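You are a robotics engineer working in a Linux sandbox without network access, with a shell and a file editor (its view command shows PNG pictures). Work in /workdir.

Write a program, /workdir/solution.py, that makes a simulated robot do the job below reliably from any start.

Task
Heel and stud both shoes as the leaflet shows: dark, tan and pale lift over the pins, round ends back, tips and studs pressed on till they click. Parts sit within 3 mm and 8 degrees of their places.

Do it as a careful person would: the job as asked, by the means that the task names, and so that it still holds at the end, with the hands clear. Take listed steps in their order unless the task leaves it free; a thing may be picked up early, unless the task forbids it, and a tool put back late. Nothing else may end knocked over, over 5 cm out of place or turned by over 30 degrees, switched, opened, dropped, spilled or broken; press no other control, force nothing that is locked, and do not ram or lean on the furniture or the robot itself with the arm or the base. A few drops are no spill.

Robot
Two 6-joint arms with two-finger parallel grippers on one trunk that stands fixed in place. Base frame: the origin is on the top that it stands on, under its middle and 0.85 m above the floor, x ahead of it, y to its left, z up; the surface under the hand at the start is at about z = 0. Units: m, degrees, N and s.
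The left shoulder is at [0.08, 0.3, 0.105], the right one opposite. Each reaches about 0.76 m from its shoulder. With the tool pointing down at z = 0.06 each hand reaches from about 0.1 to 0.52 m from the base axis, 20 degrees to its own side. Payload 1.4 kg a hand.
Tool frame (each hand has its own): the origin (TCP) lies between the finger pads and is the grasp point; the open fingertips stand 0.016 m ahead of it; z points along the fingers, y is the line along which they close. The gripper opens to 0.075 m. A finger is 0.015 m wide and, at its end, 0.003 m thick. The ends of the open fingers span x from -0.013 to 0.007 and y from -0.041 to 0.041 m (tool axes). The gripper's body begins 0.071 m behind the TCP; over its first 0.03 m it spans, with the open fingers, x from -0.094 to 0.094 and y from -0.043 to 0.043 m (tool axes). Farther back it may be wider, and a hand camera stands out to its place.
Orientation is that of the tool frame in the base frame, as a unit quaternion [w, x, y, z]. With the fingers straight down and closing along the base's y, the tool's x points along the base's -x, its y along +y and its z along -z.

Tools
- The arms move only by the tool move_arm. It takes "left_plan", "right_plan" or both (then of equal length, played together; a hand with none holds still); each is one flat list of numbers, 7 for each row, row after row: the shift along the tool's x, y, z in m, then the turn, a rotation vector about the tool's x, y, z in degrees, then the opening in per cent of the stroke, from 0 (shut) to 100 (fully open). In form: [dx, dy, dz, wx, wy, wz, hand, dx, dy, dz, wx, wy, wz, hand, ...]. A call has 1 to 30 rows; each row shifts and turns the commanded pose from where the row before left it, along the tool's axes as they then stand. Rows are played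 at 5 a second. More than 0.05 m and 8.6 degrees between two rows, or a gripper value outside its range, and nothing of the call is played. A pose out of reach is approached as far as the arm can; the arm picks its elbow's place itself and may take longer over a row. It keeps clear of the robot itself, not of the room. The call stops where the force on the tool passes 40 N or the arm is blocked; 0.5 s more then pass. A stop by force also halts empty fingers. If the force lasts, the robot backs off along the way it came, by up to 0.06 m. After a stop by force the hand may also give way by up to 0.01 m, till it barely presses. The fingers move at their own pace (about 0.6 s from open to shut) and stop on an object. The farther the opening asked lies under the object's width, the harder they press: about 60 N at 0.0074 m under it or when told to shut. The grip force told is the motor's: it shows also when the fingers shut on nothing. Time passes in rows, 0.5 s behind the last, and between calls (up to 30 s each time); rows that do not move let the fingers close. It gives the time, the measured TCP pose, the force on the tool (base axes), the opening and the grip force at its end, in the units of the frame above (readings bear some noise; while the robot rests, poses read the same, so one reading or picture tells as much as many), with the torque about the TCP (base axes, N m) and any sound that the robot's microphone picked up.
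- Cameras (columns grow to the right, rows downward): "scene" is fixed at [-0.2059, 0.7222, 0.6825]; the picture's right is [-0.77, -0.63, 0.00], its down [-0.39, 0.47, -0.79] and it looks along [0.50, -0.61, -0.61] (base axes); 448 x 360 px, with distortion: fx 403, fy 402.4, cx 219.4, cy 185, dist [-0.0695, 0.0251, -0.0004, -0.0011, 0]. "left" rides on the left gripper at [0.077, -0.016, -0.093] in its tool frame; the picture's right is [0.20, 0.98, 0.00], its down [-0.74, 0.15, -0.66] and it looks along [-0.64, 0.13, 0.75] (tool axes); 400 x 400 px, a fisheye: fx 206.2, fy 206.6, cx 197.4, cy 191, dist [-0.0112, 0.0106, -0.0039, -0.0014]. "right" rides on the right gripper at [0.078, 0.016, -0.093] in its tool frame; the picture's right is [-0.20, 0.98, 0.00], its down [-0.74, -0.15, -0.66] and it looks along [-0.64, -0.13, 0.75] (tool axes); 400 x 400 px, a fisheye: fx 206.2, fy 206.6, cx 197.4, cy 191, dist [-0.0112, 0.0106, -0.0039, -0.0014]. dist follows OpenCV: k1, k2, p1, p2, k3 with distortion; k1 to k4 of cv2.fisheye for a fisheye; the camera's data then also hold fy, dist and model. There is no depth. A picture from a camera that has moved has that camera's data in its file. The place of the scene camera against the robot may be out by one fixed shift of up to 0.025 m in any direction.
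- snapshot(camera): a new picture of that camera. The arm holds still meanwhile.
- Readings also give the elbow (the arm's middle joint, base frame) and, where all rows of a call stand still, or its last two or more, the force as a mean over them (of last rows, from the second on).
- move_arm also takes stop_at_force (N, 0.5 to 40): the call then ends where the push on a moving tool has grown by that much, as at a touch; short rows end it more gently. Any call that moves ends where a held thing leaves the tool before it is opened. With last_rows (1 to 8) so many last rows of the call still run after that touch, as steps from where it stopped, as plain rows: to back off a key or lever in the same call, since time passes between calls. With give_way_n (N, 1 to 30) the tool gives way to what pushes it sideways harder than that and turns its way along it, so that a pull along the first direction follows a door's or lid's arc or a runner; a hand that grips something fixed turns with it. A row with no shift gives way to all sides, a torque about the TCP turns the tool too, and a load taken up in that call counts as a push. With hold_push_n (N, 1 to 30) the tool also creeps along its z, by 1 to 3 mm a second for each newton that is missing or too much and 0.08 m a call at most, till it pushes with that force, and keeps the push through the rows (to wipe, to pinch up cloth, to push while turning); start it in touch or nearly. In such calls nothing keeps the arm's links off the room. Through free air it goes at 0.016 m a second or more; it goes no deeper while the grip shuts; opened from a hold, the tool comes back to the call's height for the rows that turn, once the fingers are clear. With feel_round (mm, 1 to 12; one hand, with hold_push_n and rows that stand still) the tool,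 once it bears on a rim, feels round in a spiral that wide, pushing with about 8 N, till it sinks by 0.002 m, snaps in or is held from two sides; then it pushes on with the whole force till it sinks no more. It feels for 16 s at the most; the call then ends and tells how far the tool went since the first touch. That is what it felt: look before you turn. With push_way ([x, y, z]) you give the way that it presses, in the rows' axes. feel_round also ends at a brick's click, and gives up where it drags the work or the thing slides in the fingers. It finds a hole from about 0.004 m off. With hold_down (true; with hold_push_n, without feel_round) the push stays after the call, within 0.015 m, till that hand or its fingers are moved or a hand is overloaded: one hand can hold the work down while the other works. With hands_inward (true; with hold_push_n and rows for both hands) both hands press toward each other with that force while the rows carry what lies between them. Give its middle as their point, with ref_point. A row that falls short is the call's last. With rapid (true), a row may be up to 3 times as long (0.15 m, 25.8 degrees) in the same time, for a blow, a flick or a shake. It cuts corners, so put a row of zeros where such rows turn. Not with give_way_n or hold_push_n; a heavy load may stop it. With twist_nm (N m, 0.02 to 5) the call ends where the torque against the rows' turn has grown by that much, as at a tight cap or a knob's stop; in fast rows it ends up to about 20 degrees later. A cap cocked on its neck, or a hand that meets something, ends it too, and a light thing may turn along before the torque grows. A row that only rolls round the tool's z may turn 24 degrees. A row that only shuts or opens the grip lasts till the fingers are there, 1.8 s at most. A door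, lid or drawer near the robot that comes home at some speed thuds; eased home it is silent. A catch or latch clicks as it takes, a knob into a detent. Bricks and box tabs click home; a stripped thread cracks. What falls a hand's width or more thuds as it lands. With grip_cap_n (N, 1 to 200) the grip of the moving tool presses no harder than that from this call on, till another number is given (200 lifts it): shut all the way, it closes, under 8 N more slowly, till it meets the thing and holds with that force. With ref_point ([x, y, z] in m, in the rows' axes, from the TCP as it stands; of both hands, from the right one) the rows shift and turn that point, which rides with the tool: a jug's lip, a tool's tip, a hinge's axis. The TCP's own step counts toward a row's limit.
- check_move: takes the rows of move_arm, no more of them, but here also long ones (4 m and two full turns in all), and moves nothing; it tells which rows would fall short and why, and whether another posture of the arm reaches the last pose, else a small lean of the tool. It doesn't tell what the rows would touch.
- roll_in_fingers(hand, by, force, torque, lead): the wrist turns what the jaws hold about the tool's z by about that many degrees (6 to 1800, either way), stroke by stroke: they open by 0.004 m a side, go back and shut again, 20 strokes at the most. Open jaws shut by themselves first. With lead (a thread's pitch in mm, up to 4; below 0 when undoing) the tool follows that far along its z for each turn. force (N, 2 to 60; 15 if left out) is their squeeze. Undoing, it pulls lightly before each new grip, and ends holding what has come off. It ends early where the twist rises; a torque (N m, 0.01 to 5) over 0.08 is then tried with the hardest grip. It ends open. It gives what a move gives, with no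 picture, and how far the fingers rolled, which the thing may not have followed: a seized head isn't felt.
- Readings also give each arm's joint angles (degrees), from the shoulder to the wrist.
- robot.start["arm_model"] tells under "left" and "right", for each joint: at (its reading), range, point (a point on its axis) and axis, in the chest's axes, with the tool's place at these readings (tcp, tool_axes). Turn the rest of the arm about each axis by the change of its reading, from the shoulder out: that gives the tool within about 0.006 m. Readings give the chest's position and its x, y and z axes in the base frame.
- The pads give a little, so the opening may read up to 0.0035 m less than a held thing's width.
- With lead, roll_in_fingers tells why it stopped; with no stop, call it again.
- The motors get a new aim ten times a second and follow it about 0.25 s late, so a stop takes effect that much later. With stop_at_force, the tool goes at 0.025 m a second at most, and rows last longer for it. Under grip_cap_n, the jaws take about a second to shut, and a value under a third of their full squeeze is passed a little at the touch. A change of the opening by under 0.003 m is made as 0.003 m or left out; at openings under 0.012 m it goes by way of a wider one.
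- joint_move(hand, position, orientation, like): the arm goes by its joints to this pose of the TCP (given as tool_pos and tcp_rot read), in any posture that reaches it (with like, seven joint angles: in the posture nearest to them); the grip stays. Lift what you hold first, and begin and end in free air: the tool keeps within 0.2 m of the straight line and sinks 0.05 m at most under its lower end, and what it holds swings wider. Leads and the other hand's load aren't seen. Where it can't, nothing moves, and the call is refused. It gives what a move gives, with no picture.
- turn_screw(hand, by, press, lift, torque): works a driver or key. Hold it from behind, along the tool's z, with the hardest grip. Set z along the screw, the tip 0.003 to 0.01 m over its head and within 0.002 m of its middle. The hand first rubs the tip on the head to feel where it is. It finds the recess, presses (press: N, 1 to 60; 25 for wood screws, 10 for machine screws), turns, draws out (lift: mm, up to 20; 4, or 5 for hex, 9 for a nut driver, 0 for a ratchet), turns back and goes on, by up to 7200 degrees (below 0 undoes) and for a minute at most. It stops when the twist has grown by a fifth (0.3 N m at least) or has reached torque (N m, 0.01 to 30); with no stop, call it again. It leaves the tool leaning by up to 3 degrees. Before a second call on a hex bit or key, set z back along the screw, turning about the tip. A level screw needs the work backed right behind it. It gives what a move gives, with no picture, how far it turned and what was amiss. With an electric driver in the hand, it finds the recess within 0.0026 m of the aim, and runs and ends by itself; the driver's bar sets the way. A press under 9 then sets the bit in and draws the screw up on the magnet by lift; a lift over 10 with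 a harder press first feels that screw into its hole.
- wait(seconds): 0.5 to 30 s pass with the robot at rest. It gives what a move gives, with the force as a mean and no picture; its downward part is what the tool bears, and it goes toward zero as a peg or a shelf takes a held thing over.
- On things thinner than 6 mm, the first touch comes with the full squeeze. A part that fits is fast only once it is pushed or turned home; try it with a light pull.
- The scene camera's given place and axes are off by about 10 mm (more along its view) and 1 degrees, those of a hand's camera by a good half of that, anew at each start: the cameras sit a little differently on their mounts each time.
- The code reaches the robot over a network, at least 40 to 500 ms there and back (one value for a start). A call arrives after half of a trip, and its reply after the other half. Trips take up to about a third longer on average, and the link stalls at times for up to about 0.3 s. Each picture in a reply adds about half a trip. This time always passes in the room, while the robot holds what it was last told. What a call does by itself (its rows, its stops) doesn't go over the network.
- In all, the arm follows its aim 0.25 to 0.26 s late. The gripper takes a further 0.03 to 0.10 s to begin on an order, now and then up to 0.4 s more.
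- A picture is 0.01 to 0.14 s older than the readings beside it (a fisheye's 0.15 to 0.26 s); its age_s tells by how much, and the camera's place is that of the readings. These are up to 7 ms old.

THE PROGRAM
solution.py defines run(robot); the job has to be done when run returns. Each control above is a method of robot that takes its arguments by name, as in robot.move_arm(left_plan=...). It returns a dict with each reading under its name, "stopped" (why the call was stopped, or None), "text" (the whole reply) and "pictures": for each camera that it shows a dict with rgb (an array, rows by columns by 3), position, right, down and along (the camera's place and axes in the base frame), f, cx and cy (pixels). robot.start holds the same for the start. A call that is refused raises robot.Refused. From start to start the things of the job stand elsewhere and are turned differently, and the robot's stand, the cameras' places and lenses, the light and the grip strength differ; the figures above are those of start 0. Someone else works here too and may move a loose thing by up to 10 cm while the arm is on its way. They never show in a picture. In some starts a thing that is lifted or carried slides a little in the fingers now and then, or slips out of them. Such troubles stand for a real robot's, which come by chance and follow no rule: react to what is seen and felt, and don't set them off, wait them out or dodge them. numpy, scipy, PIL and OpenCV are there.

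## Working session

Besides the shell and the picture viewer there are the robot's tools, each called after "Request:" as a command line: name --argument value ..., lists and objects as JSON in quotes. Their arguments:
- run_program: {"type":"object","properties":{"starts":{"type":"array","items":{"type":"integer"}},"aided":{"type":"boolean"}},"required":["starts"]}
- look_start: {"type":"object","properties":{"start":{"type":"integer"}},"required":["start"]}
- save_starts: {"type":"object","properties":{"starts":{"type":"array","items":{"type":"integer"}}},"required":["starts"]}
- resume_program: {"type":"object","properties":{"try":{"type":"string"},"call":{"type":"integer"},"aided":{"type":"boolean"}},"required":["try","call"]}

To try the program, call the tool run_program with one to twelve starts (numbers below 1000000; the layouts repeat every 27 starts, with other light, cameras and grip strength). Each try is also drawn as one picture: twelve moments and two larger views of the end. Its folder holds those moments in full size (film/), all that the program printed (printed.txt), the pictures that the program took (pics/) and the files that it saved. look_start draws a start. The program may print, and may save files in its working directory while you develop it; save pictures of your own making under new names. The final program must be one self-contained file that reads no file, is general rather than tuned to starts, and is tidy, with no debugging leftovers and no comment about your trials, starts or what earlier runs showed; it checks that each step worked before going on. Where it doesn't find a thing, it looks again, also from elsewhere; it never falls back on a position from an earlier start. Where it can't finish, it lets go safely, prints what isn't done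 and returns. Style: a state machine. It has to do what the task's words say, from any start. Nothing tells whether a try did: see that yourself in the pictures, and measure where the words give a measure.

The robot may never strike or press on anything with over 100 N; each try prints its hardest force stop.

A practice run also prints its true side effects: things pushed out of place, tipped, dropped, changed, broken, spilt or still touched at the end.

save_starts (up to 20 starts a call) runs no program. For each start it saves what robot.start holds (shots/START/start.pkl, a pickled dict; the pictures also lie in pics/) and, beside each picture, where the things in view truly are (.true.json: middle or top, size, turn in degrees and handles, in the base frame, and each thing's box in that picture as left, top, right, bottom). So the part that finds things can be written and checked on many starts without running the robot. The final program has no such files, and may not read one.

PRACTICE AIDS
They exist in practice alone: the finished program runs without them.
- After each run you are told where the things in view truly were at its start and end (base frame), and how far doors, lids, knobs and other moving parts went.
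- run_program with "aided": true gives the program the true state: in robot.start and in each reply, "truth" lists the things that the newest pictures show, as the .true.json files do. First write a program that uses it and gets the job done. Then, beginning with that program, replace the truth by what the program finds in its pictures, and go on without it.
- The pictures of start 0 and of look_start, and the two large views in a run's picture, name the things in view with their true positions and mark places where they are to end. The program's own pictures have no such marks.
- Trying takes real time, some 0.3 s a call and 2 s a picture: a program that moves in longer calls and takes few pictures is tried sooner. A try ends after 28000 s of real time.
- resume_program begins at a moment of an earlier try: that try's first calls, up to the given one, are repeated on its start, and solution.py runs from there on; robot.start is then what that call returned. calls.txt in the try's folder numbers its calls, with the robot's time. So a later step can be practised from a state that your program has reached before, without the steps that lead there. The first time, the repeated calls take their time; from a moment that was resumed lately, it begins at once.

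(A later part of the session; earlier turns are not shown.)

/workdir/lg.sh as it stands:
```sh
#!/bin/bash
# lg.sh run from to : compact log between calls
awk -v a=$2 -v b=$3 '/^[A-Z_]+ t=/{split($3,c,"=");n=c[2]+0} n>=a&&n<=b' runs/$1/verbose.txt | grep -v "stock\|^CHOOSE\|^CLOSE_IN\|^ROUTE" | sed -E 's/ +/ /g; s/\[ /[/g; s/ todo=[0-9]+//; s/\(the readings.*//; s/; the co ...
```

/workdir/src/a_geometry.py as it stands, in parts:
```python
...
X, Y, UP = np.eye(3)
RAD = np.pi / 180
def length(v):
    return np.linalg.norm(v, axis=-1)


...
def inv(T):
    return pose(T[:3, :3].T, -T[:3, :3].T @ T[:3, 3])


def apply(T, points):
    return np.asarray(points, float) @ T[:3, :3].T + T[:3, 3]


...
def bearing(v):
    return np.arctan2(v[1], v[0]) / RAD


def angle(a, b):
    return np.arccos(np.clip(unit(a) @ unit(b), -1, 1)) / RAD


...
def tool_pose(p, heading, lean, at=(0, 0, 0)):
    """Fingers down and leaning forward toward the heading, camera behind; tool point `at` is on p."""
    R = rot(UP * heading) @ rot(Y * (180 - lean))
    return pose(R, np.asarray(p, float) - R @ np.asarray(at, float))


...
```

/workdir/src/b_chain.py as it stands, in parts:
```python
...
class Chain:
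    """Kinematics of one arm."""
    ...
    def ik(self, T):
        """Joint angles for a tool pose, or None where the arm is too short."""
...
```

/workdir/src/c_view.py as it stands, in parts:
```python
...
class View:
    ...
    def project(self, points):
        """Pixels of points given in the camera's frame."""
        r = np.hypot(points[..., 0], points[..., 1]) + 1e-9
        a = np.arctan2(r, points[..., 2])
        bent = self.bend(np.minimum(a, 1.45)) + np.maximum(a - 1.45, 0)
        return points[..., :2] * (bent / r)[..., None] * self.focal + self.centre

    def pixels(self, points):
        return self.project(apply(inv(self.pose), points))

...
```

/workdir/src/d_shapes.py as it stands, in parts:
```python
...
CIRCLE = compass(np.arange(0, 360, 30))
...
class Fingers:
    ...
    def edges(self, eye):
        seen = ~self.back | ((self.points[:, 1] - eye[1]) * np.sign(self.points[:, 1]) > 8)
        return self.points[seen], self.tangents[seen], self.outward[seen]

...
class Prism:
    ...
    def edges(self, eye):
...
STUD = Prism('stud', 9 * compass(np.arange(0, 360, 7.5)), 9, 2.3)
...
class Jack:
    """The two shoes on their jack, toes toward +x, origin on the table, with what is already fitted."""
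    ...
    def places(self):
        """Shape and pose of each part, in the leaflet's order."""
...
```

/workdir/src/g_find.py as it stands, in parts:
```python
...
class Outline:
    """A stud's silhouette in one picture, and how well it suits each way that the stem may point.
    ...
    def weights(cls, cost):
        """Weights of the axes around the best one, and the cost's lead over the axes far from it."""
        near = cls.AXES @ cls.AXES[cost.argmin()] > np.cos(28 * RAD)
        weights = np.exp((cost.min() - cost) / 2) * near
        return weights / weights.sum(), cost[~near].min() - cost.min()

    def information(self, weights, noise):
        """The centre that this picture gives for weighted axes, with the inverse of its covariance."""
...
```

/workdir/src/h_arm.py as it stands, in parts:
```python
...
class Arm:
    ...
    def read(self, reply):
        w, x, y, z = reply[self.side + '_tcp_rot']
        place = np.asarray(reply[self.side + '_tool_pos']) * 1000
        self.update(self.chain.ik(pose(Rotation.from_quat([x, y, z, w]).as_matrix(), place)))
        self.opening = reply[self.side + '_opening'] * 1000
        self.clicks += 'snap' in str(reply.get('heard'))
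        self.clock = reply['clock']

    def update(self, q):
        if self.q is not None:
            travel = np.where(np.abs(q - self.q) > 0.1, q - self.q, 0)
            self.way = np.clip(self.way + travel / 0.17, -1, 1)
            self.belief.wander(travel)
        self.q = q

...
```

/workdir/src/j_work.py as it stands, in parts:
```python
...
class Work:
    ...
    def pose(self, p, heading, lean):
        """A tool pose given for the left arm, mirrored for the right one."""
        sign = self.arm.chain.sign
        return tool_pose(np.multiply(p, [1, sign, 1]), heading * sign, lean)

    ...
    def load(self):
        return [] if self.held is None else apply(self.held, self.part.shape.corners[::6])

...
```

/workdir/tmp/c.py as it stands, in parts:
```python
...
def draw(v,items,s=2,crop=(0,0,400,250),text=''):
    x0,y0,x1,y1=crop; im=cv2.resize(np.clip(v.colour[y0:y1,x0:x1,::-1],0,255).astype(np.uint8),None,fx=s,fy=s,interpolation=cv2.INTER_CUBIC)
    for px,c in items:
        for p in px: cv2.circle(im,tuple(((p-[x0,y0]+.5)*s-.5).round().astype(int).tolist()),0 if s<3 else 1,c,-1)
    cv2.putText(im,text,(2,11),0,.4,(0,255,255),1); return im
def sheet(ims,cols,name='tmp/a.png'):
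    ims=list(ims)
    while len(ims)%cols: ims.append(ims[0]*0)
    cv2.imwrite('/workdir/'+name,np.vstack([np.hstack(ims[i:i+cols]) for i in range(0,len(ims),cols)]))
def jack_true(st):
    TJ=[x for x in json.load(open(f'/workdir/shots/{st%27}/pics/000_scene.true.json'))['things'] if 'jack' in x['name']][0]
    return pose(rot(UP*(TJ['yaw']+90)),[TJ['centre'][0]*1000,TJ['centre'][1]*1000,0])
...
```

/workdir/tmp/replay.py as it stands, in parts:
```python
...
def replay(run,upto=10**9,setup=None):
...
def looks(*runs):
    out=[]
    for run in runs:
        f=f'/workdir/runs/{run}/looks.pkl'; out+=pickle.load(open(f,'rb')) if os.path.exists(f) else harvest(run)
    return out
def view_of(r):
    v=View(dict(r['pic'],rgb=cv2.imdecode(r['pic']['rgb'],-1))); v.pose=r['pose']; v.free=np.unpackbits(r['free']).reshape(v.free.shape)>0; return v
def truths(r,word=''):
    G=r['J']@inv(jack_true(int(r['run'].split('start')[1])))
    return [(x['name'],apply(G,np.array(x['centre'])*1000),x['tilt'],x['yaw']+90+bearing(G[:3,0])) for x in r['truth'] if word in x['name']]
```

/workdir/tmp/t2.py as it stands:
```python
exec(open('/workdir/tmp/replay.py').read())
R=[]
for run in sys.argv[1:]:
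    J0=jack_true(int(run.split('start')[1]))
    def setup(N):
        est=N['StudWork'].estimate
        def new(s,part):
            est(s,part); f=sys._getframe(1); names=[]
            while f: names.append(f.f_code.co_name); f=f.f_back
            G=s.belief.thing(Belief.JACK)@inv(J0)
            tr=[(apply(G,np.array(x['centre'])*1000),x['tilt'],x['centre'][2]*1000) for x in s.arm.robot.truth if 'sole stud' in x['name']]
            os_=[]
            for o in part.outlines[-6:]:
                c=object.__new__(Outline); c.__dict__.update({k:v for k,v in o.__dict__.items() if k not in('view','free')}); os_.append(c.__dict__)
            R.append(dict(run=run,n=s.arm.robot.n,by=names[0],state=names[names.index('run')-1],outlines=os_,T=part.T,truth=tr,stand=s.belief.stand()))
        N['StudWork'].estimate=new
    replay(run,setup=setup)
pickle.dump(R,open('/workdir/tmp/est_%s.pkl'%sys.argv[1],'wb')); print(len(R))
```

```bash
cd /workdir && cat > tmp/t3.py <<'E'
exec(open('/workdir/tmp/c.py').read())
R=pickle.load(open('tmp/est_021_start0.pkl','rb'))+pickle.load(open('tmp/est_021_start3.pkl','rb'))
def mk(d): o=object.__new__(Outline); o.__dict__.update(d); return o
for r in R: r['outlines']=[mk(d) for d in r['outlines']]
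def err(r,c,stem):
    if not r['truth']: return None
    t=min(r['truth'],key=lambda t:length(np.cross(t[0]-c,r['outlines'][-1].toward)))
    return c+3.5*stem*(1 if t[1] in(0,180) or abs(t[1]-90)<5 else .6)-t[0],t
if __name__=='__main__':
  # single outline size cue, per run / distance
  for run in sorted({r['run'] for r in R}):
    rows=[]
    for r in R:
        if r['run']!=run or r['by']!='locate': continue
        o=r['outlines'][-1]; stem=-r['T'][:3,2]
        w,_=Outline.weights(o.cost+(np.arccos(np.clip(Outline.AXES@stem,-1,1))/RAD/6)**2)
        c,_=o.information(w,.3); e,t=err(r,c,stem)
        if length(np.cross(e,o.toward))<8 and abs(angle(stem,-UP)-t[1])<15: rows.append((length(o.eye-c),e@o.toward,o.agreed,o.toward[2],t[1]))
    rows=np.array(rows)
    if len(rows):
      for name,m in (('side',rows[:,3]<.6),('steep',rows[:,3]>=.6)):
        for nm,m2 in (('a>=25',rows[:,2]>=25),('a<25',rows[:,2]<25)):
          x=rows[m&m2]
          if len(x): print(run,name,nm,len(x),'d %.0f along mean %.1f sd %.1f'%(x[:,0].mean(),x[:,1].mean(),x[:,1].std()))
E
python3 tmp/t3.py
```

```text
021_start0 side a>=25 19 d 142 along mean -3.0 sd 1.4
021_start0 side a<25 4 d 135 along mean 4.9 sd 3.3
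021_start0 steep a>=25 26 d 142 along mean 3.2 sd 5.8
021_start0 steep a<25 1 d 181 along mean 1.9 sd 0.0
021_start1 side a>=25 20 d 142 along mean -3.4 sd 1.7
021_start1 steep a>=25 25 d 152 along mean 1.3 sd 1.7
021_start24 side a>=25 1 d 138 along mean -1.7 sd 0.0
021_start24 side a<25 3 d 129 along mean 1.5 sd 0.5
021_start3 side a>=25 18 d 133 along mean 3.8 sd 2.1
021_start3 steep a>=25 18 d 143 along mean 10.0 sd 2.9
021_start5 side a>=25 2 d 136 along mean -0.9 sd 0.4
021_start6 side a>=25 19 d 139 along mean 1.2 sd 2.5
021_start6 steep a>=25 23 d 152 along mean -0.4 sd 1.5
021_start6 steep a<25 2 d 149 along mean 1.7 sd 2.0
```

```bash
cd /workdir && cat > tmp/t4.py <<'E'
exec(open('/workdir/tmp/t3.py').read().split("if __name__")[0])
for r in R:
    if r['run']!=sys.argv[1] or r['by']!='locate': continue
    o=r['outlines'][-1]; stem=-r['T'][:3,2]
    if o.toward[2]<.6 and len(sys.argv)<3: continue
    w,_=Outline.weights(o.cost+(np.arccos(np.clip(Outline.AXES@stem,-1,1))/RAD/6)**2)
    c,_=o.information(w,.3); e,t=err(r,c,stem); e2,_=err(r,r['T'][:3,3],stem)
    print(r['n'],r['state'][:5],'d%.0f'%length(o.eye-c),'a',o.agreed,'sw %.2f'%(w@o.swell),'tz %.2f'%o.toward[2],'single',e.round(1),'est',e2.round(1),'tilt %.0f/%d'%(angle(stem,-UP),t[1]),'truez %.1f/%d'%(t[0][2],t[2]))
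E
python3 tmp/t4.py 021_start3;python3 tmp/t4.py 021_start0
```

```text
64 reach d157 a 36 sw 0.12 tz 0.61 single [ 94.6 -57.7  -5.5] est [ 91.8 -57.8  -3.3] tilt 0/0 truez 16.0/16
102 reach d165 a 36 sw -0.36 tz 0.61 single [ 2.9 -2.8  3.7] est [ 5.9 -2.   1.3] tilt 0/0 truez 8.0/8
261 close d148 a 36 sw 0.34 tz 0.93 single [-5.6 -1.1  8. ] est [-4.2 -0.9  4.3] tilt 0/0 truez 8.0/8
263 close d133 a 33 sw 0.31 tz 0.92 single [-5.6 -1.5  8.5] est [-4.6 -1.2  5.8] tilt 0/0 truez 8.0/8
265 close d136 a 33 sw 0.22 tz 0.92 single [-6.  -1.5  8.6] est [-4.8 -1.3  6.2] tilt 0/0 truez 8.0/8
276 turn d156 a 36 sw 0.39 tz 0.94 single [-6.3  3.8  7.1] est [-5.8  3.   4.8] tilt 0/0 truez 8.0/8
301 close d150 a 36 sw 0.12 tz 0.93 single [3.1 4.5 7.6] est [3.2 4.5 7.6] tilt 42/41 truez 7.0/7
303 close d135 a 36 sw 0.14 tz 0.90 single [4.7 3.5 9. ] est [2.5 4.4 4.6] tilt 42/41 truez 7.0/7
305 close d132 a 36 sw 0.29 tz 0.91 single [3.6 4.3 8.6] est [3.  4.4 6.3] tilt 42/41 truez 7.0/7
307 close d135 a 36 sw 0.15 tz 0.91 single [3.6 4.5 8.4] est [3.  4.5 6.7] tilt 42/41 truez 7.0/7
319 turn d157 a 36 sw 0.38 tz 0.95 single [-5.5  0.9  7.9] est [-5.2  0.7  6.7] tilt 42/41 truez 7.0/7
329 close d152 a 30 sw 0.18 tz 0.98 single [-5.5  5.1 11.7] est [-5.6  4.8 10.4] tilt 180/180 truez 8.0/8
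331 close d141 a 28 sw 0.27 tz 0.98 single [-4.9  6.2 14.3] est [-5.2  5.3 11.3] tilt 180/180 truez 8.0/8
333 close d143 a 30 sw 0.09 tz 0.98 single [-4.3  5.3 12.5] est [-4.8  5.2 11.4] tilt 180/180 truez 8.0/8
335 close d142 a 28 sw 0.10 tz 0.98 single [-4.6  5.2 12.9] est [-4.8  5.3 12.3] tilt 180/180 truez 8.0/8
344 close d151 a 36 sw 0.08 tz 0.93 single [-6.1  1.6  9.2] est [-5.5  1.2  7.7] tilt 42/41 truez 7.0/7
346 close d134 a 36 sw 0.06 tz 0.90 single [-6.   1.8  8.3] est [-5.3  1.3  6.8] tilt 42/41 truez 7.0/7
348 close d134 a 36 sw 0.18 tz 0.91 single [-5.8  2.   9.3] est [-5.7  1.7  8.2] tilt 42/41 truez 7.0/7
350 close d137 a 36 sw 0.07 tz 0.91 single [-6.3  2.   9. ] est [-5.7  1.6  8. ] tilt 42/41 truez 7.0/7
389 reach d163 a 24 sw -0.13 tz 0.61 single [ 160.1 -254.7 -129.9] est [ 161.2 -254.1 -130.8] tilt 54/0 truez 137.0/137
393 reach d159 a 22 sw 0.16 tz 0.61 single [ 156.4 -256.  -131. ] est [ 158.7 -255.1 -132.7] tilt 0/0 truez 137.0/137
397 reach d160 a 23 sw 0.10 tz 0.61 single [ 157.6 -255.7 -131.5] est [ 158.5 -255.3 -132.4] tilt 0/0 truez 137.0/137
219 close d149 a 33 sw -0.01 tz 0.65 single [ 0.9  2.9 -1.1] est [-0.7  3.2  0.2] tilt 16/0 truez 16.1/16
236 close d160 a 36 sw -0.22 tz 0.99 single [ 1.2  4.7 -1.2] est [0.7 4.3 2.7] tilt 180/180 truez 8.1/8
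238 close d138 a 32 sw 0.03 tz 0.98 single [1.1 5.1 3.2] est [0.5 4.5 6. ] tilt 180/180 truez 8.1/8
240 close d142 a 36 sw -0.19 tz 0.99 single [1.2 5.6 3.4] est [0.6 4.8 6.3] tilt 180/180 truez 8.1/8
252 reach d181 a 23 sw 0.26 tz 0.93 single [0.5 1.5 2.7] est [ 0.9  2.8 -0.8] tilt 42/41 truez 15.1/15
254 close d138 a 25 sw 0.92 tz 0.90 single [-2.3 -2.6 12.7] est [-0.6  2.4  1.6] tilt 42/41 truez 15.1/15
256 close d128 a 25 sw 0.83 tz 0.88 single [-1.6 -2.7 12.7] est [-0.7  0.5  6.3] tilt 42/41 truez 15.1/15
258 close d124 a 26 sw 0.91 tz 0.87 single [-3.3 -6.4 17.2] est [-1.2 -0.1  6.5] tilt 42/41 truez 15.1/15
260 close d126 a 26 sw 0.85 tz 0.88 single [-2.7 -6.  17.3] est [-1.4 -1.5  9.3] tilt 42/41 truez 15.1/15
269 close d159 a 36 sw -0.22 tz 0.99 single [2.7 2.3 3.3] est [2.6 2.4 5.4] tilt 180/180 truez 8.1/8
271 close d138 a 28 sw 0.03 tz 0.98 single [3.3 2.9 5.7] est [3.  2.7 6.1] tilt 180/180 truez 8.1/8
273 close d141 a 31 sw -0.11 tz 0.98 single [3.2 3.  4.3] est [3.1 2.7 4.7] tilt 180/180 truez 8.1/8
275 close d139 a 32 sw -0.05 tz 0.98 single [3.2 2.4 4. ] est [3.1 2.7 5.1] tilt 180/180 truez 8.1/8
292 close d152 a 32 sw -0.06 tz 0.80 single [ 1.6  2.9 -0.6] est [1.  3.1 0.2] tilt 90/90 truez 9.1/9
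294 close d137 a 32 sw -0.03 tz 0.75 single [ 1.2  3.7 -0.3] est [ 1.4  3.4 -0.4] tilt 90/90 truez 9.1/9
311 close d157 a 36 sw -0.19 tz 0.90 single [ 1.2  3.5 -0.6] est [-0.7  2.3  3.6] tilt 42/41 truez 7.1/7
313 close d139 a 36 sw -0.23 tz 0.87 single [1.  3.2 0.9] est [-0.5  2.3  3.8] tilt 42/41 truez 7.1/7
315 close d140 a 36 sw -0.21 tz 0.87 single [0.9 2.5 1.1] est [-0.2  2.2  3.2] tilt 42/41 truez 7.1/7
347 close d156 a 36 sw -0.12 tz 0.99 single [0.7 3.6 0.3] est [0.4 3.2 2.8] tilt 180/180 truez 8.1/8
349 close d138 a 35 sw -0.01 tz 0.99 single [0.7 4.1 2.7] est [0.4 3.6 4.3] tilt 180/180 truez 8.1/8
351 close d139 a 32 sw -0.08 tz 0.99 single [0.6 2.4 3. ] est [0.5 3.1 3.1] tilt 180/180 truez 8.1/8
353 close d139 a 36 sw -0.02 tz 0.99 single [0.4 2.8 2.8] est [0.3 2.9 4.2] tilt 180/180 truez 8.1/8
370 close d153 a 32 sw -0.22 tz 0.79 single [ 1.3  3.3 -4.1] est [ 0.4  4.1 -2.5] tilt 90/90 truez 9.1/9
372 close d135 a 32 sw 0.03 tz 0.74 single [ 0.6  4.1 -1.9] est [-0.3  4.8 -0.8] tilt 90/90 truez 9.1/9
374 close d138 a 32 sw -0.15 tz 0.75 single [ 1.3  4.2 -2.2] est [-0.1  5.  -0.6] tilt 90/90 truez 9.1/9
376 close d137 a 32 sw -0.10 tz 0.76 single [ 0.4  4.7 -2.1] est [-0.1  5.  -1. ] tilt 90/90 truez 9.1/9
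393 close d154 a 36 sw -0.19 tz 0.90 single [ 1.1  3.2 -2.4] est [-0.1  4.3  0.8] tilt 42/41 truez 7.1/7
395 close d139 a 36 sw -0.18 tz 0.87 single [ 1.1  3.4 -1.4] est [0.1 4.1 0.7] tilt 42/41 truez 7.1/7
```

```bash
cd /workdir && cat > tmp/t5.py <<'E'
exec(open('/workdir/tmp/replay.py').read())
ims=[]
for run,ns in (('021_start3',(102,263,303,331)),('021_start0',(256,313,349,372))):
    L={r['n']:r for r in looks(run)}
    for n in ns:
        r=L[n]; v=view_of(r); T=r['T']
        if n==102: T=[q for q in looks(run) if q['n']==104][0]['T']
        px=v.pixels(apply(T,STUD.corners)); c=px.mean(0).round().astype(int); c=np.clip(c,30,[370,330])
        ims.append(draw(v,[(px[::3],(0,0,255))],4,(c[0]-30,c[1]-30,c[0]+30,c[1]+30),f'{run[4:]} {n}'))
sheet(ims,4)
E
python3 tmp/t5.py
```

```text
(no output)
```

View /workdir/tmp/a.png

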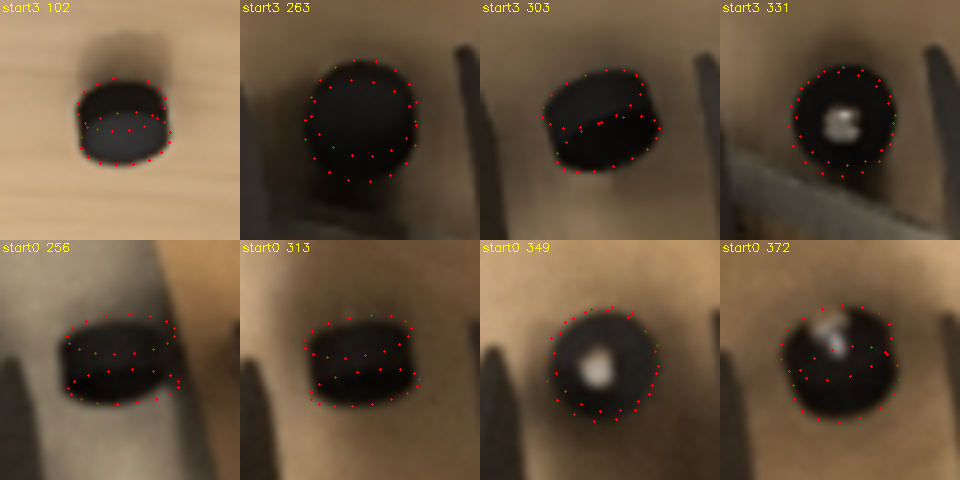

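```bash
cd /workdir && sed -i 's/stand=s.belief.stand()))/board=s.bench.ground.beside(part.T[:3,3])[0]))/' tmp/t2.py && (python3 tmp/t2.py 021_start0 021_start1 021_start5 & python3 tmp/t2.py 021_start3 021_start6 021_start24; wait) | tail -1
cat > tmp/t4.py <<'E'
exec(open('/workdir/tmp/t3.py').read().split("if __name__")[0])
import collections
for run in sorted({r['run'] for r in R}):
    z=[];C=collections.defaultdict(list)
    for r in R:
        if r['run']!=run or r['by']!='locate': continue
        o=r['outlines'][-1]; stem=-r['T'][:3,2]; e,t=err(r,r['T'][:3,3],stem)
        if length(e)>15: continue
        lev=t[2]-{0:8,180:8,90:9,41:7}.get(t[1],0); C[int(lev)].append(int(r['board']))
        if o.toward[2]<.4: z.append(e[2])
    print(run,'side z err',np.round(z,1)); print('   ',{k:sorted(set(v)) for k,v in C.items()})
E
python3 tmp/t4.py
```

```text
363
021_start0 side z err [-0.7 -1.3 -0.9 -0.8 -1.2 -1.  -1.2 -2.1 -1.8 -2.  -2.3 -2.4]
    {0: [30, 32, 36, 38, 48, 50, 52, 54, 60, 78], 8: [-72, -70, -68, -10, -8, -6, -4]}
021_start1 side z err [ 1.4  1.4  1.4  1.5 -0.9 -0.4 -0.7 -1.9 -1.9 -2.  -1.8 -1.6 -1.8 -1.1]
    {0: [38, 40, 42, 44, 52, 53, 54, 55, 58], 8: [-44, -42, -8, 16], 18: [28]}
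021_start24 side z err [-0.4 -0.2  0.1]
    {8: [-16]}
021_start3 side z err [0.6 1.7 2.2 6.7 6.1 6.3 6.4 2.  2.3 2.2 1.3 1.5 1.6]
    {0: [2, 26, 27, 31, 32, 33, 38, 40, 42, 44], 8: [-34, -12]}
021_start5 side z err [-0.9]
    {0: [50]}
021_start6 side z err [-2.8 -1.8 -1.4 -1.4  2.1  2.   2.3 -1.  -0.5]
    {0: [6, 8, 14, 24, 26, 36, 54], 8: [-66, -64, -62, -18, -16], 12: [-40]}
```

```bash
cd /workdir && ./lg.sh 021_start3 128 140 150; ./lg.sh 021_start3 255 352 140 | grep -v "jack\|plan\|ways"
```

```text
ADVANCE t=194 call=128
REACH t=194 call=128
 plan stud [370.3 -153.2 12.3] ['0:36/35', '0:24/35', '0:12/35']
 locate False o0 #132 [370.3 -153.2 12.3] off [2.3 -0.3 55.2] | err [122.2 35.9 -7.2] tilt 0/0
FORGET t=201 call=132
REACH t=201 call=132
 plan stud [217.5 -128.2 14.1] ['0:60/35', '0:72/35', '2:84/35']
 locate True #136 [213.4 -130.2 14.2] off [2.4 1.8 55. ] | err [4.7 0.5 2.7] tilt 0/0
 locate True o31 #138 [210.9 -134.5 18.3] off [2.6 3.3 12.7] | err [2.1 -3.8 6.8] tilt 0/0
 locate True o28 #140 [210.8 -134.2 18.2] off [0.4 -0.6 0.4] | err [2.1 -3.5 6.7] tilt 0/0
GRASP t=213 call=140
FORGET t=384 call=255
REACH t=384 call=255
 locate True #259 [133.8 -207.6 14.3] off [-3.1 2.4 52.8] | err [-3.8 -0.7 2.8] tilt 0/0
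 locate True o36 #261 [133.5 -207.9 15.8] off [-0.1 0. 15.4] | err [-4.2 -0.9 4.3] tilt 0/0
 locate True o33 #263 [133.1 -208.1 17.3] off [-0.3 0.1 -2.7] | err [-4.6 -1.2 5.8] tilt 0/0
 locate True o33 #265 [132.8 -208.2 17.7] off [-0.2 -0.3 0.4] | err [-4.8 -1.3 6.2] tilt 0/0
GRASP t=399 call=265
 measure True o15 #268 open 16.3 [-0.4 -0.9 13.3] slant -16
TURN t=403 call=268
 measure True o14 #272 open 16.3 [-0.2 -1.1 13.2] slant -16
 locate True o36 #276 [158.7 -131.2 16.3] off [1. -2.2 21.7] | err [-5.8 3. 4.8] tilt 0/0
REACH t=416 call=276
 locate True #280 [160.8 -135.9 13.8] off [-2.9 4. 55.6] | err [-3.8 -1.6 2.3] tilt 0/0
 locate True o35 #282 [161.9 -135.5 13. ] off [-1. -1.9 17.2] | err [-2.6 -1.3 1.5] tilt 0/0
 locate True o36 #284 [162.2 -135.5 12.8] off [-1.4 -1.7 7. ] | err [-2.3 -1.3 1.3] tilt 0/0
 locate True o36 #286 [161.8 -135.6 13. ] off [-1.3 -0.9 6.1] | err [-2.8 -1.3 1.5] tilt 0/0
 locate True o36 #288 [161.6 -135.6 13.1] off [-2. -2.4 4.8] | err [-2.9 -1.4 1.6] tilt 0/0
GRASP t=432 call=288
REACH t=437 call=291
 locate True #295 [161.3 -138.3 13.2] off [0.1 2.6 54.9] | err [2. -3.4 3.6] tilt 42/41
RETHINK t=442 call=295
REACH t=442 call=295
 locate True #299 [163. -129.6 14.2] off [-2.5 -9.8 52.5] | err [3.7 5.3 4.6] tilt 42/41
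 locate True o36 #301 [163.4 -130.1 16.2] off [-1.5 0.1 14.4] | err [4.1 4.8 6.6] tilt 42/41
 locate True o36 #303 [162.7 -130.2 13.1] off [0.9 -1. 1.4] | err [3.4 4.7 3.6] tilt 42/41
 locate True o36 #305 [163.1 -130.3 14.9] off [-0.7 -1.2 -3.2] | err [3.9 4.7 5.3] tilt 42/41
 locate True o36 #307 [163.2 -130.2 15.3] off [-1.4 0.4 -0.6] | err [3.9 4.8 5.7] tilt 42/41
GRASP t=457 call=307
 measure True o16 #310 open 16.3 [1.3 -0.9 12.5] slant 24
TURN t=461 call=310
 measure True o15 #315 open 16.3 [1.3 -1. 12.5] slant 24
 locate True o36 #319 [158.6 -133. 15.3] off [7.5 -0.1 21.6] | err [-6.1 1. 5.7] tilt 42/41
REACH t=478 call=319
 locate True #323 [159.1 -132.5 15.6] off [-0.3 -1.2 52.1] | err [-0.4 -0.9 7.8] tilt 77/41
RETHINK t=483 call=323
REACH t=483 call=323
 locate True #327 [196.4 -158. 13.3] off [0.9 -4.3 50.5] | err [-5.8 4.8 8.8] tilt 180/180
 locate True o30 #329 [196.6 -157.9 14.9] off [-1.7 -0.2 14.6] | err [-5.6 4.8 10.4] tilt 180/180
 locate True o28 #331 [197. -157.4 15.7] off [-1.2 0.8 5.3] | err [-5.2 5.3 11.3] tilt 180/180
 locate True o30 #333 [197.3 -157.5 15.8] off [-1.1 0.3 4.8] | err [-4.8 5.2 11.4] tilt 180/180
 locate True o28 #335 [197.4 -157.4 16.8] off [-1.7 0.9 3.5] | err [-4.8 5.3 12.3] tilt 180/180
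GRASP t=498 call=335
REACH t=504 call=338
 locate True #342 [158.4 -132.2 16.6] off [-0.2 3.2 53.3] | err [-6.4 1.7 7. ] tilt 42/41
 locate True o36 #344 [158.4 -132.4 16.3] off [0.3 -0.7 16.6] | err [-6.4 1.5 6.7] tilt 42/41
 locate True o36 #346 [158.6 -132.3 15.4] off [-1.3 -0.5 -2.3] | err [-6.2 1.6 5.8] tilt 42/41
 locate True o36 #348 [158.2 -131.9 16.8] off [0.1 -0.6 -2.6] | err [-6.6 2. 7.2] tilt 42/41
 locate True o36 #350 [158.2 -132. 16.6] off [-0.1 -0.1 1. ] | err [-6.6 1.9 7. ] tilt 42/41
GRASP t=518 call=350
 measure True o15 #353 open 16.1 [-0.5 -0.8 13.7] slant 25
```

```bash
cd /workdir && cat > tmp/t5.py <<'E'
exec(open('/workdir/tmp/replay.py').read())
ims=[]; jack=Jack()
for run,ns in (('021_start3',(136,138,263,284,303,331)),):
    L={r['n']:r for r in looks(run)}
    for n in ns:
        r=L[n]; v=view_of(r); items=[(v.pixels(apply(r['J'],jack.edges(apply(inv(r['J']),v.pose[:3,3]))[0])),(0,255,0))]
        for name,c,tilt,yaw in truths(r,'sole stud'):
            items.append((v.pixels(c+(3.5*UP if tilt==0 else -3.5*UP if tilt==180 else 0)+9*CIRCLE),(0,0,255)))
        items.append((v.project(apply(inv(r['mount']),Fingers(r['opening']).points)),(255,255,0)))
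        ims.append(draw(v,items,1.5,(0,0,400,300),f'{run[4:]} {n}'))
sheet(ims,2)
E
python3 tmp/t5.py
```

```text
(no output)
```

View /workdir/tmp/a.png

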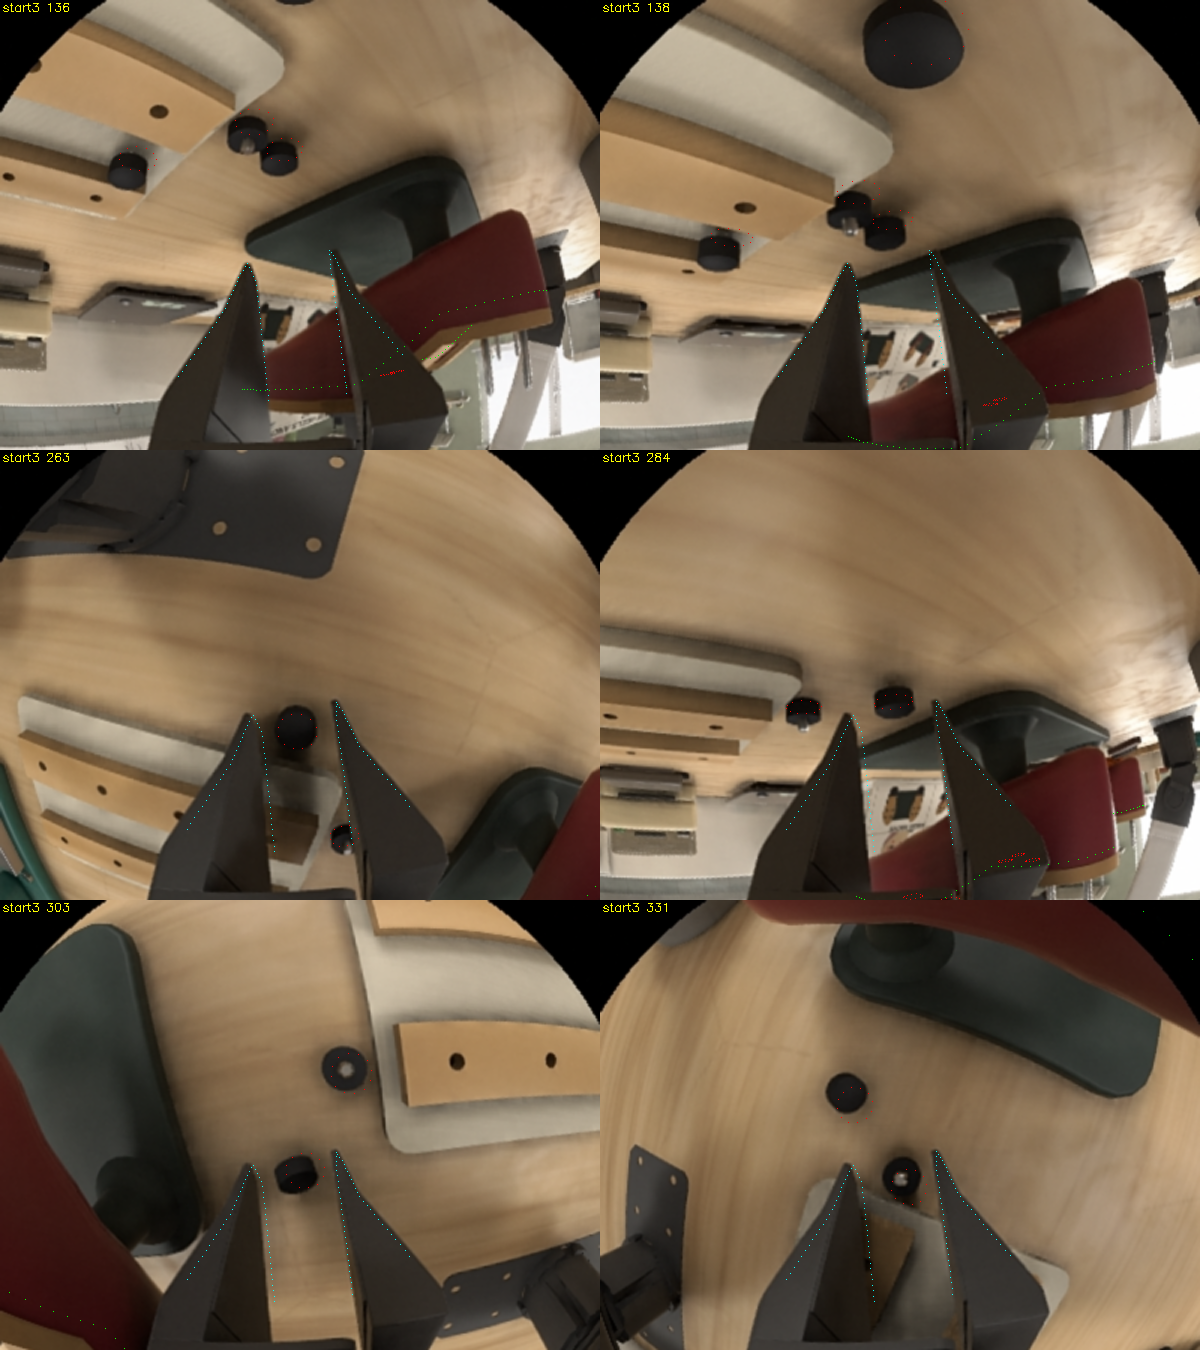

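```bash
cd /workdir && cat > tmp/t5.py <<'E'
exec(open('/workdir/tmp/replay.py').read())
ims=[]; jack=Jack()
for run,ns in (('021_start3',(381,389,393)),('021_start6',(178,))):
    L=looks(run)
    for n in ns:
        r=min(L,key=lambda r:abs(r['n']-n)); v=view_of(r); items=[]
        T=r['tool']@r['held'] if r['held'] is not None else r['T']
        items.append((v.pixels(apply(T,STUD.corners[::4])),(0,0,255)))
        ims.append(draw(v,items,1.3,(0,0,400,260),f'{run[4:]} {r["n"]}'))
sheet(ims,2)
E
python3 tmp/t5.py; ./lg.sh 021_start6 162 182 120
```

```text
RETHINK t=237 call=162
REACH t=237 call=162
 plan stud [312.8 -270.5 15. ] ['37:3/-15', '43:-5/-15', '43:11/-15']
 locate True #166 [312.1 -270.2 17.3] off [1.1 0.1 53.1] | err [4. 1.5 0.2] tilt 90/90
 locate True o30 #168 [312.4 -270.3 17.2] off [-0.4 -0.1 18. ] | err [4.4 1.4 0.2] tilt 90/90
 locate True o31 #170 [312.4 -270.2 18. ] off [-0.4 -0.2 0.5] | err [4.3 1.5 0.9] tilt 90/90
GRASP t=249 call=170
 measure True o10 #173 open 15.1 [-1.5 0.2 13.6] slant 76
TURN t=253 call=173
 ways ['3:[391.7 -202.7 19.8] t42', '3:[393.6 -206. 19.8] t42']
 measure True o11 #177 open 15.1 [-2.9 1.2 13.3] slant -123
 STOPPED move_arm stopped in row 6 (right hand): the force on the tool passed its limit at 68 N 
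RECOVER t=260 call=178
 measure True o10 #181 open 15.1 [-2.7 1.4 13.3] slant -123
TURN t=263 call=181
 ways ['46:[408.5 -271.9 23.2] t90', '46:[410.8 -267.7 23.2] t90']
 measure True o11 #185 open 15.1 [-2.6 1.5 13.3] slant -122
 locate True o30 #189 [409.2 -269. 11.9] off [-3.8 -6.1 23.9] | err [5.1 0.4 2.8] tilt 90/90
```

View /workdir/tmp/a.png

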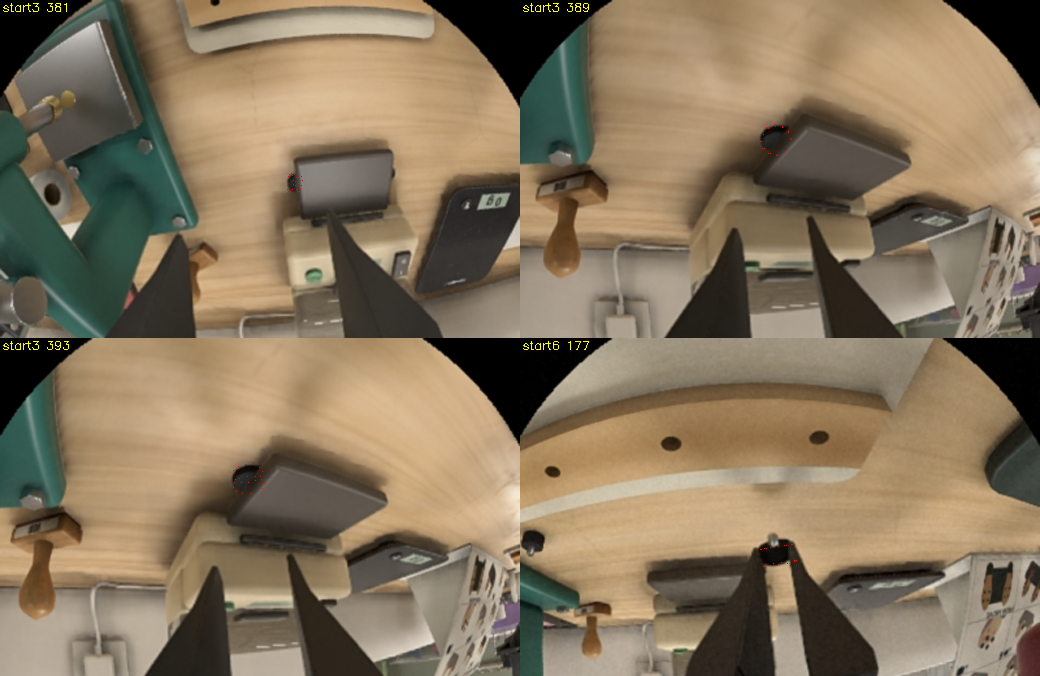

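```bash
cd /workdir && ./lg.sh 021_start1 13 47 175 | tail -22;  ./lg.sh 021_start5 22 100 175 | tail -32; grep -h "press\|HEARD" runs/021_start{0,1,3,6}/verbose.txt | cut -c1-90 | sed -E 's/ +/ /g' | paste -sd' ' | fold -w 200
```

```text
 measure True o13 #29 open 16.3 [3.9 1.5 13.2] slant 35
 jack True 0.94/29/h4/s0.8 #29 held at [1.5 1.3 9.6] | err [-0.1 -0.1 -0.9] tilt 14/15
 measure True o13 #33 open 17.0 [4.2 1.5 13.2] slant 36
 jack True 0.93/28/h3/s1.9 #33 held at [-0.5 -0.6 0.8] | err [-0.5 0.3 -1.9] tilt 1/3
 thread True (0, 0) [-0.5 -0.6 0.8] | err [-0.5 0.3 -1.9] tilt 1/3
SEAT t=52 call=33
 STOPPED move_arm stopped in row 4 (right hand): the arm was blocked (hand on something outside)
 press (27,) [0.3 0.8 0.2 0.1 -0.3 0.2] [-1.2, -2.0, 20.2]
VERIFY t=60 call=38
 jack True 0.87/27/h3/s2.1 #39
 in_place True o36 #39 | err [-0. -0.2 -1.6] tilt 0/0
TAP t=60 call=39
 jack True 0.89/25/h3/s2.8 #42
 HEARD snap call 44
 press (30,) [0.3 -0.7 -2. -0.2 0. -0.3] [-3.4, -5.1, 12.4]
VERIFY t=71 call=46
 jack True 0.74/14/h3/s0.6 #47
 in_place True o36 #47 | err [-0. -0.2 -0.6] tilt 0/0
ADVANCE t=71 call=47
REACH t=71 call=47
 plan stud [312.3 -336.4 20.2] ['0:0/35', '0:348/35', '0:12/35']
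 locate True #51 [312.5 -336.9 20.1] off [-0.6 -0.7 53.6] | err [2.8 2.7 0.5] tilt 0/0
VERIFY t=90 call=65
 jack True 0.88/21/h3/s2.8 #66
 in_place True o34 #66 | err [1. -0.2 -0.7] tilt 0/0
TAP t=90 call=66
 jack True 0.82/18/h3/s1.1 #69
 press (30,) [-1.3 0.5 -0.8 -0.1 0.1 -0. ] [-0.6, -1.2, 33.0]
VERIFY t=104 call=75
 jack True 0.76/16/h3/s2.1 #76
 in_place True o36 #76 | err [1. -0.2 -0.7] tilt 0/0
TAP t=104 call=76
 jack True 0.78/18/h3/s1.5 #79
 STOPPED move_arm stopped in row 3 (right hand): the arm was blocked (hand on something outside)
 press (32,) [2.2 2.4 -1.6 -0. -0.6 -0.1] [0.5, 2.2, 26.6]
VERIFY t=116 call=84
Traceback (most recent call last):
 File "solution.py", line 2061, in run
 try: SETUP(JOB) if 'SETUP' in globals() else None; JOB.run()
 ~~~~~~~^^
 File "solution.py", line 1717, in run
 state = state()
 File "solution.py", line 2027, in g
 r = f(s, *a, **k); after(s, r, pre, *a, **k); return r
 File "solution.py", line 1919, in verify
 view = arm.look()
 File "solution.py", line 957, in look
 self.update(self.chain.ik(view.read @ inv(self.chain.camera)))
 ~~~~~~~~~~~^^^^^^^^^^^^^^^^^^^^^^^^^^^^^^^^^^^^^^^^^^^^^^^^^^^
 File "solution.py", line 950, in update
 travel = np.where(np.abs(q - self.q) > 0.1, q - self.q, 0)
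 ~~^~~~~~~~
TypeError: unsupported operand type(s) for -: 'NoneType' and 'float'

 HEARD snap call 54  press (27,) [ 0.4 0.4 -0.7 -0.1 -0.1 0.1] [-2.1, -3.7, 13.4]  HEARD snap call 100  press (27,) [ 0.3 0.1 -0.6 -0.1 -0. 0.1] [1.7, 2.3, 17.1]  HEARD snap call 134  press (27,) [-0.
9 1.2 -1.8 -0.1 -0. 0.1] [2.0, 1.8, 22.3]  HEARD snap call 209  press (27,) [ 0.5 -0.2 -1.8 -0.2 -0. -0. ] [0.1, -0.1, 20.5]  HEARD snap call 333  press (27,) [ 0.5 0.3 -1.1 -0. 0.1 -0.1] [1.0, 0.0, 2
0.6]  press (27,) [-0.2 0.5 -0.1 0. -0.1 0.1] [2.8, 3.4, 32.0]  HEARD snap call 420  press (30,) [ 0.2 -0.6 -1.8 -0.4 0.2 -0. ] [0.6, 0.0, 22.7]  press (27,) [ 0.3 0.8 0.2 0.1 -0.3 0.2] [-1.2, -2.0, 2
0.2]  HEARD snap call 44  press (30,) [ 0.3 -0.7 -2. -0.2 0. -0.3] [-3.4, -5.1, 12.4]  HEARD snap call 100  press (27,) [ 0.4 0.4 -0.4 -0. -0.4 -0.2] [1.0, 3.2, 16.4]  press (27,) [ 0.6 0.4 0.2 -0.1 -
0.3 0. ] [2.9, 5.4, 32.5]  HEARD snap call 171  press (30,) [ 0.4 -0.8 -2.2 -0.3 0.2 -0.1] [-0.4, 0.7, 16.9]  HEARD snap call 246  press (27,) [-0. 1.1 -1. -0.1 -0.1 0.1] [0.9, -0.5, 19.6]  press (27,
) [ 0.7 0.6 0.2 -0. -0. 0.1] [3.3, 3.1, 31.6]  HEARD snap call 283  press (30,) [-1.1 0.2 -1.2 -0.2 0.2 0.2] [0.4, 2.9, 22.8]  HEARD snap call 332  press (27,) [ 0.4 0.4 -0.6 -0. 0. 0.1] [0.1, 1.7, 16
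.9]  HEARD snap call 383  press (27,) [ 0.3 1. -0.7 0. 0. 0.2] [2.5, 1.5, 19.0]  HEARD snap call 56  press (27,) [ 0.8 -0.1 -0.3 -0.1 -0.1 -0.1] [-2.2, -5.4, 11.9]  HEARD snap call 90  press (27,) [ 0
.4 0.9 -1.5 -0.1 0.1 -0.1] [0.3, -1.7, 21.2]  HEARD snap call 124  press (27,) [ 0.5 0.2 -1.4 -0.2 0. -0.2] [-2.2, -3.1, 19.0]  HEARD snap call 154  press (27,) [-0. 0.9 -0.8 -0.1 0. -0.1] [-0.2, 1.8,
 22.0]  press (27,) [ 0.5 0.2 0.5 0.1 -0. 0. ] [-0.8, -1.4, 27.7]  HEARD snap call 196  press (30,) [-0.5 -0.6 -1.5 -0.2 0.1 0.1] [-0.7, 0.1, 15.4]  press (27,) [-0.7 1. 0.4 0.2 0.1 0.1] [0.8, 2.3, 29
.8]  HEARD snap call 244  press (30,) [-0.6 -0.7 -1.7 -0.5 0.1 0. ] [1.6, 2.1, 23.0]  HEARD snap call 368  press (27,) [-0.5 0.7 -0.6 -0.2 -0. 0.2] [3.0, 1.6, 21.8]  press (27,) [-0.2 0.7 -0.2 0.1 -0.
 0.2] [2.4, 2.9, 25.0]  HEARD snap call 55  press (30,) [-1. -1.8 -1.4 -0.8 0.4 -0.2] [-2.0, -4.0, 13.6]  HEARD snap call 79  press (27,) [-1.2 0.3 -0.1 0.1 0.1 0. ] [-1.7, -4.2, 12.8]  HEARD snap cal
l 124  press (27,) [-0.3 -0.2 -1.1 -0.3 0.2 0.3] [0.4, -0.7, 20.3]  HEARD snap call 285  press (27,) [ 0.2 -0.1 -1.6 -0.1 0.2 -0.2] [2.2, 3.0, 23.4]
```

```bash
cd /workdir && cat > tmp/t6.py <<'E'
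exec(open('/workdir/tmp/c.py').read())
ch=Chain('right'); rows=[]
for n in range(27):
    J=jack_true(n); P=Jack().places()
    r=[]
    for k in (8,9,10,11):
        p=(J@P[k][1])[:3,3]; h=bearing(p-ch.base)
        r.append(min(l for l in range(0,60) if (q:=ch.ik(tool_pose(p,h,l,[3,0,14]))) is not None and q[2]>40))
    rows.append(r)
print(np.array(rows).T)
E
python3 tmp/t6.py
```

```text
[[32 30 36 32 31 32 34 32 32 32 30 32 32 32 29 32 32 28 32 37 37 30 32 32 34 37 32]
 [29 27 32 29 28 29 31 29 29 29 27 29 29 29 26 29 29 25 29 33 33 27 29 29 31 33 29]
 [26 24 30 26 25 26 28 26 26 25 23 26 26 26 23 26 26 22 26 31 31 23 26 26 29 31 26]
 [22 19 25 22 21 22 24 22 22 21 19 22 22 22 19 22 22 17 22 26 26 19 22 22 24 26 22]]
```

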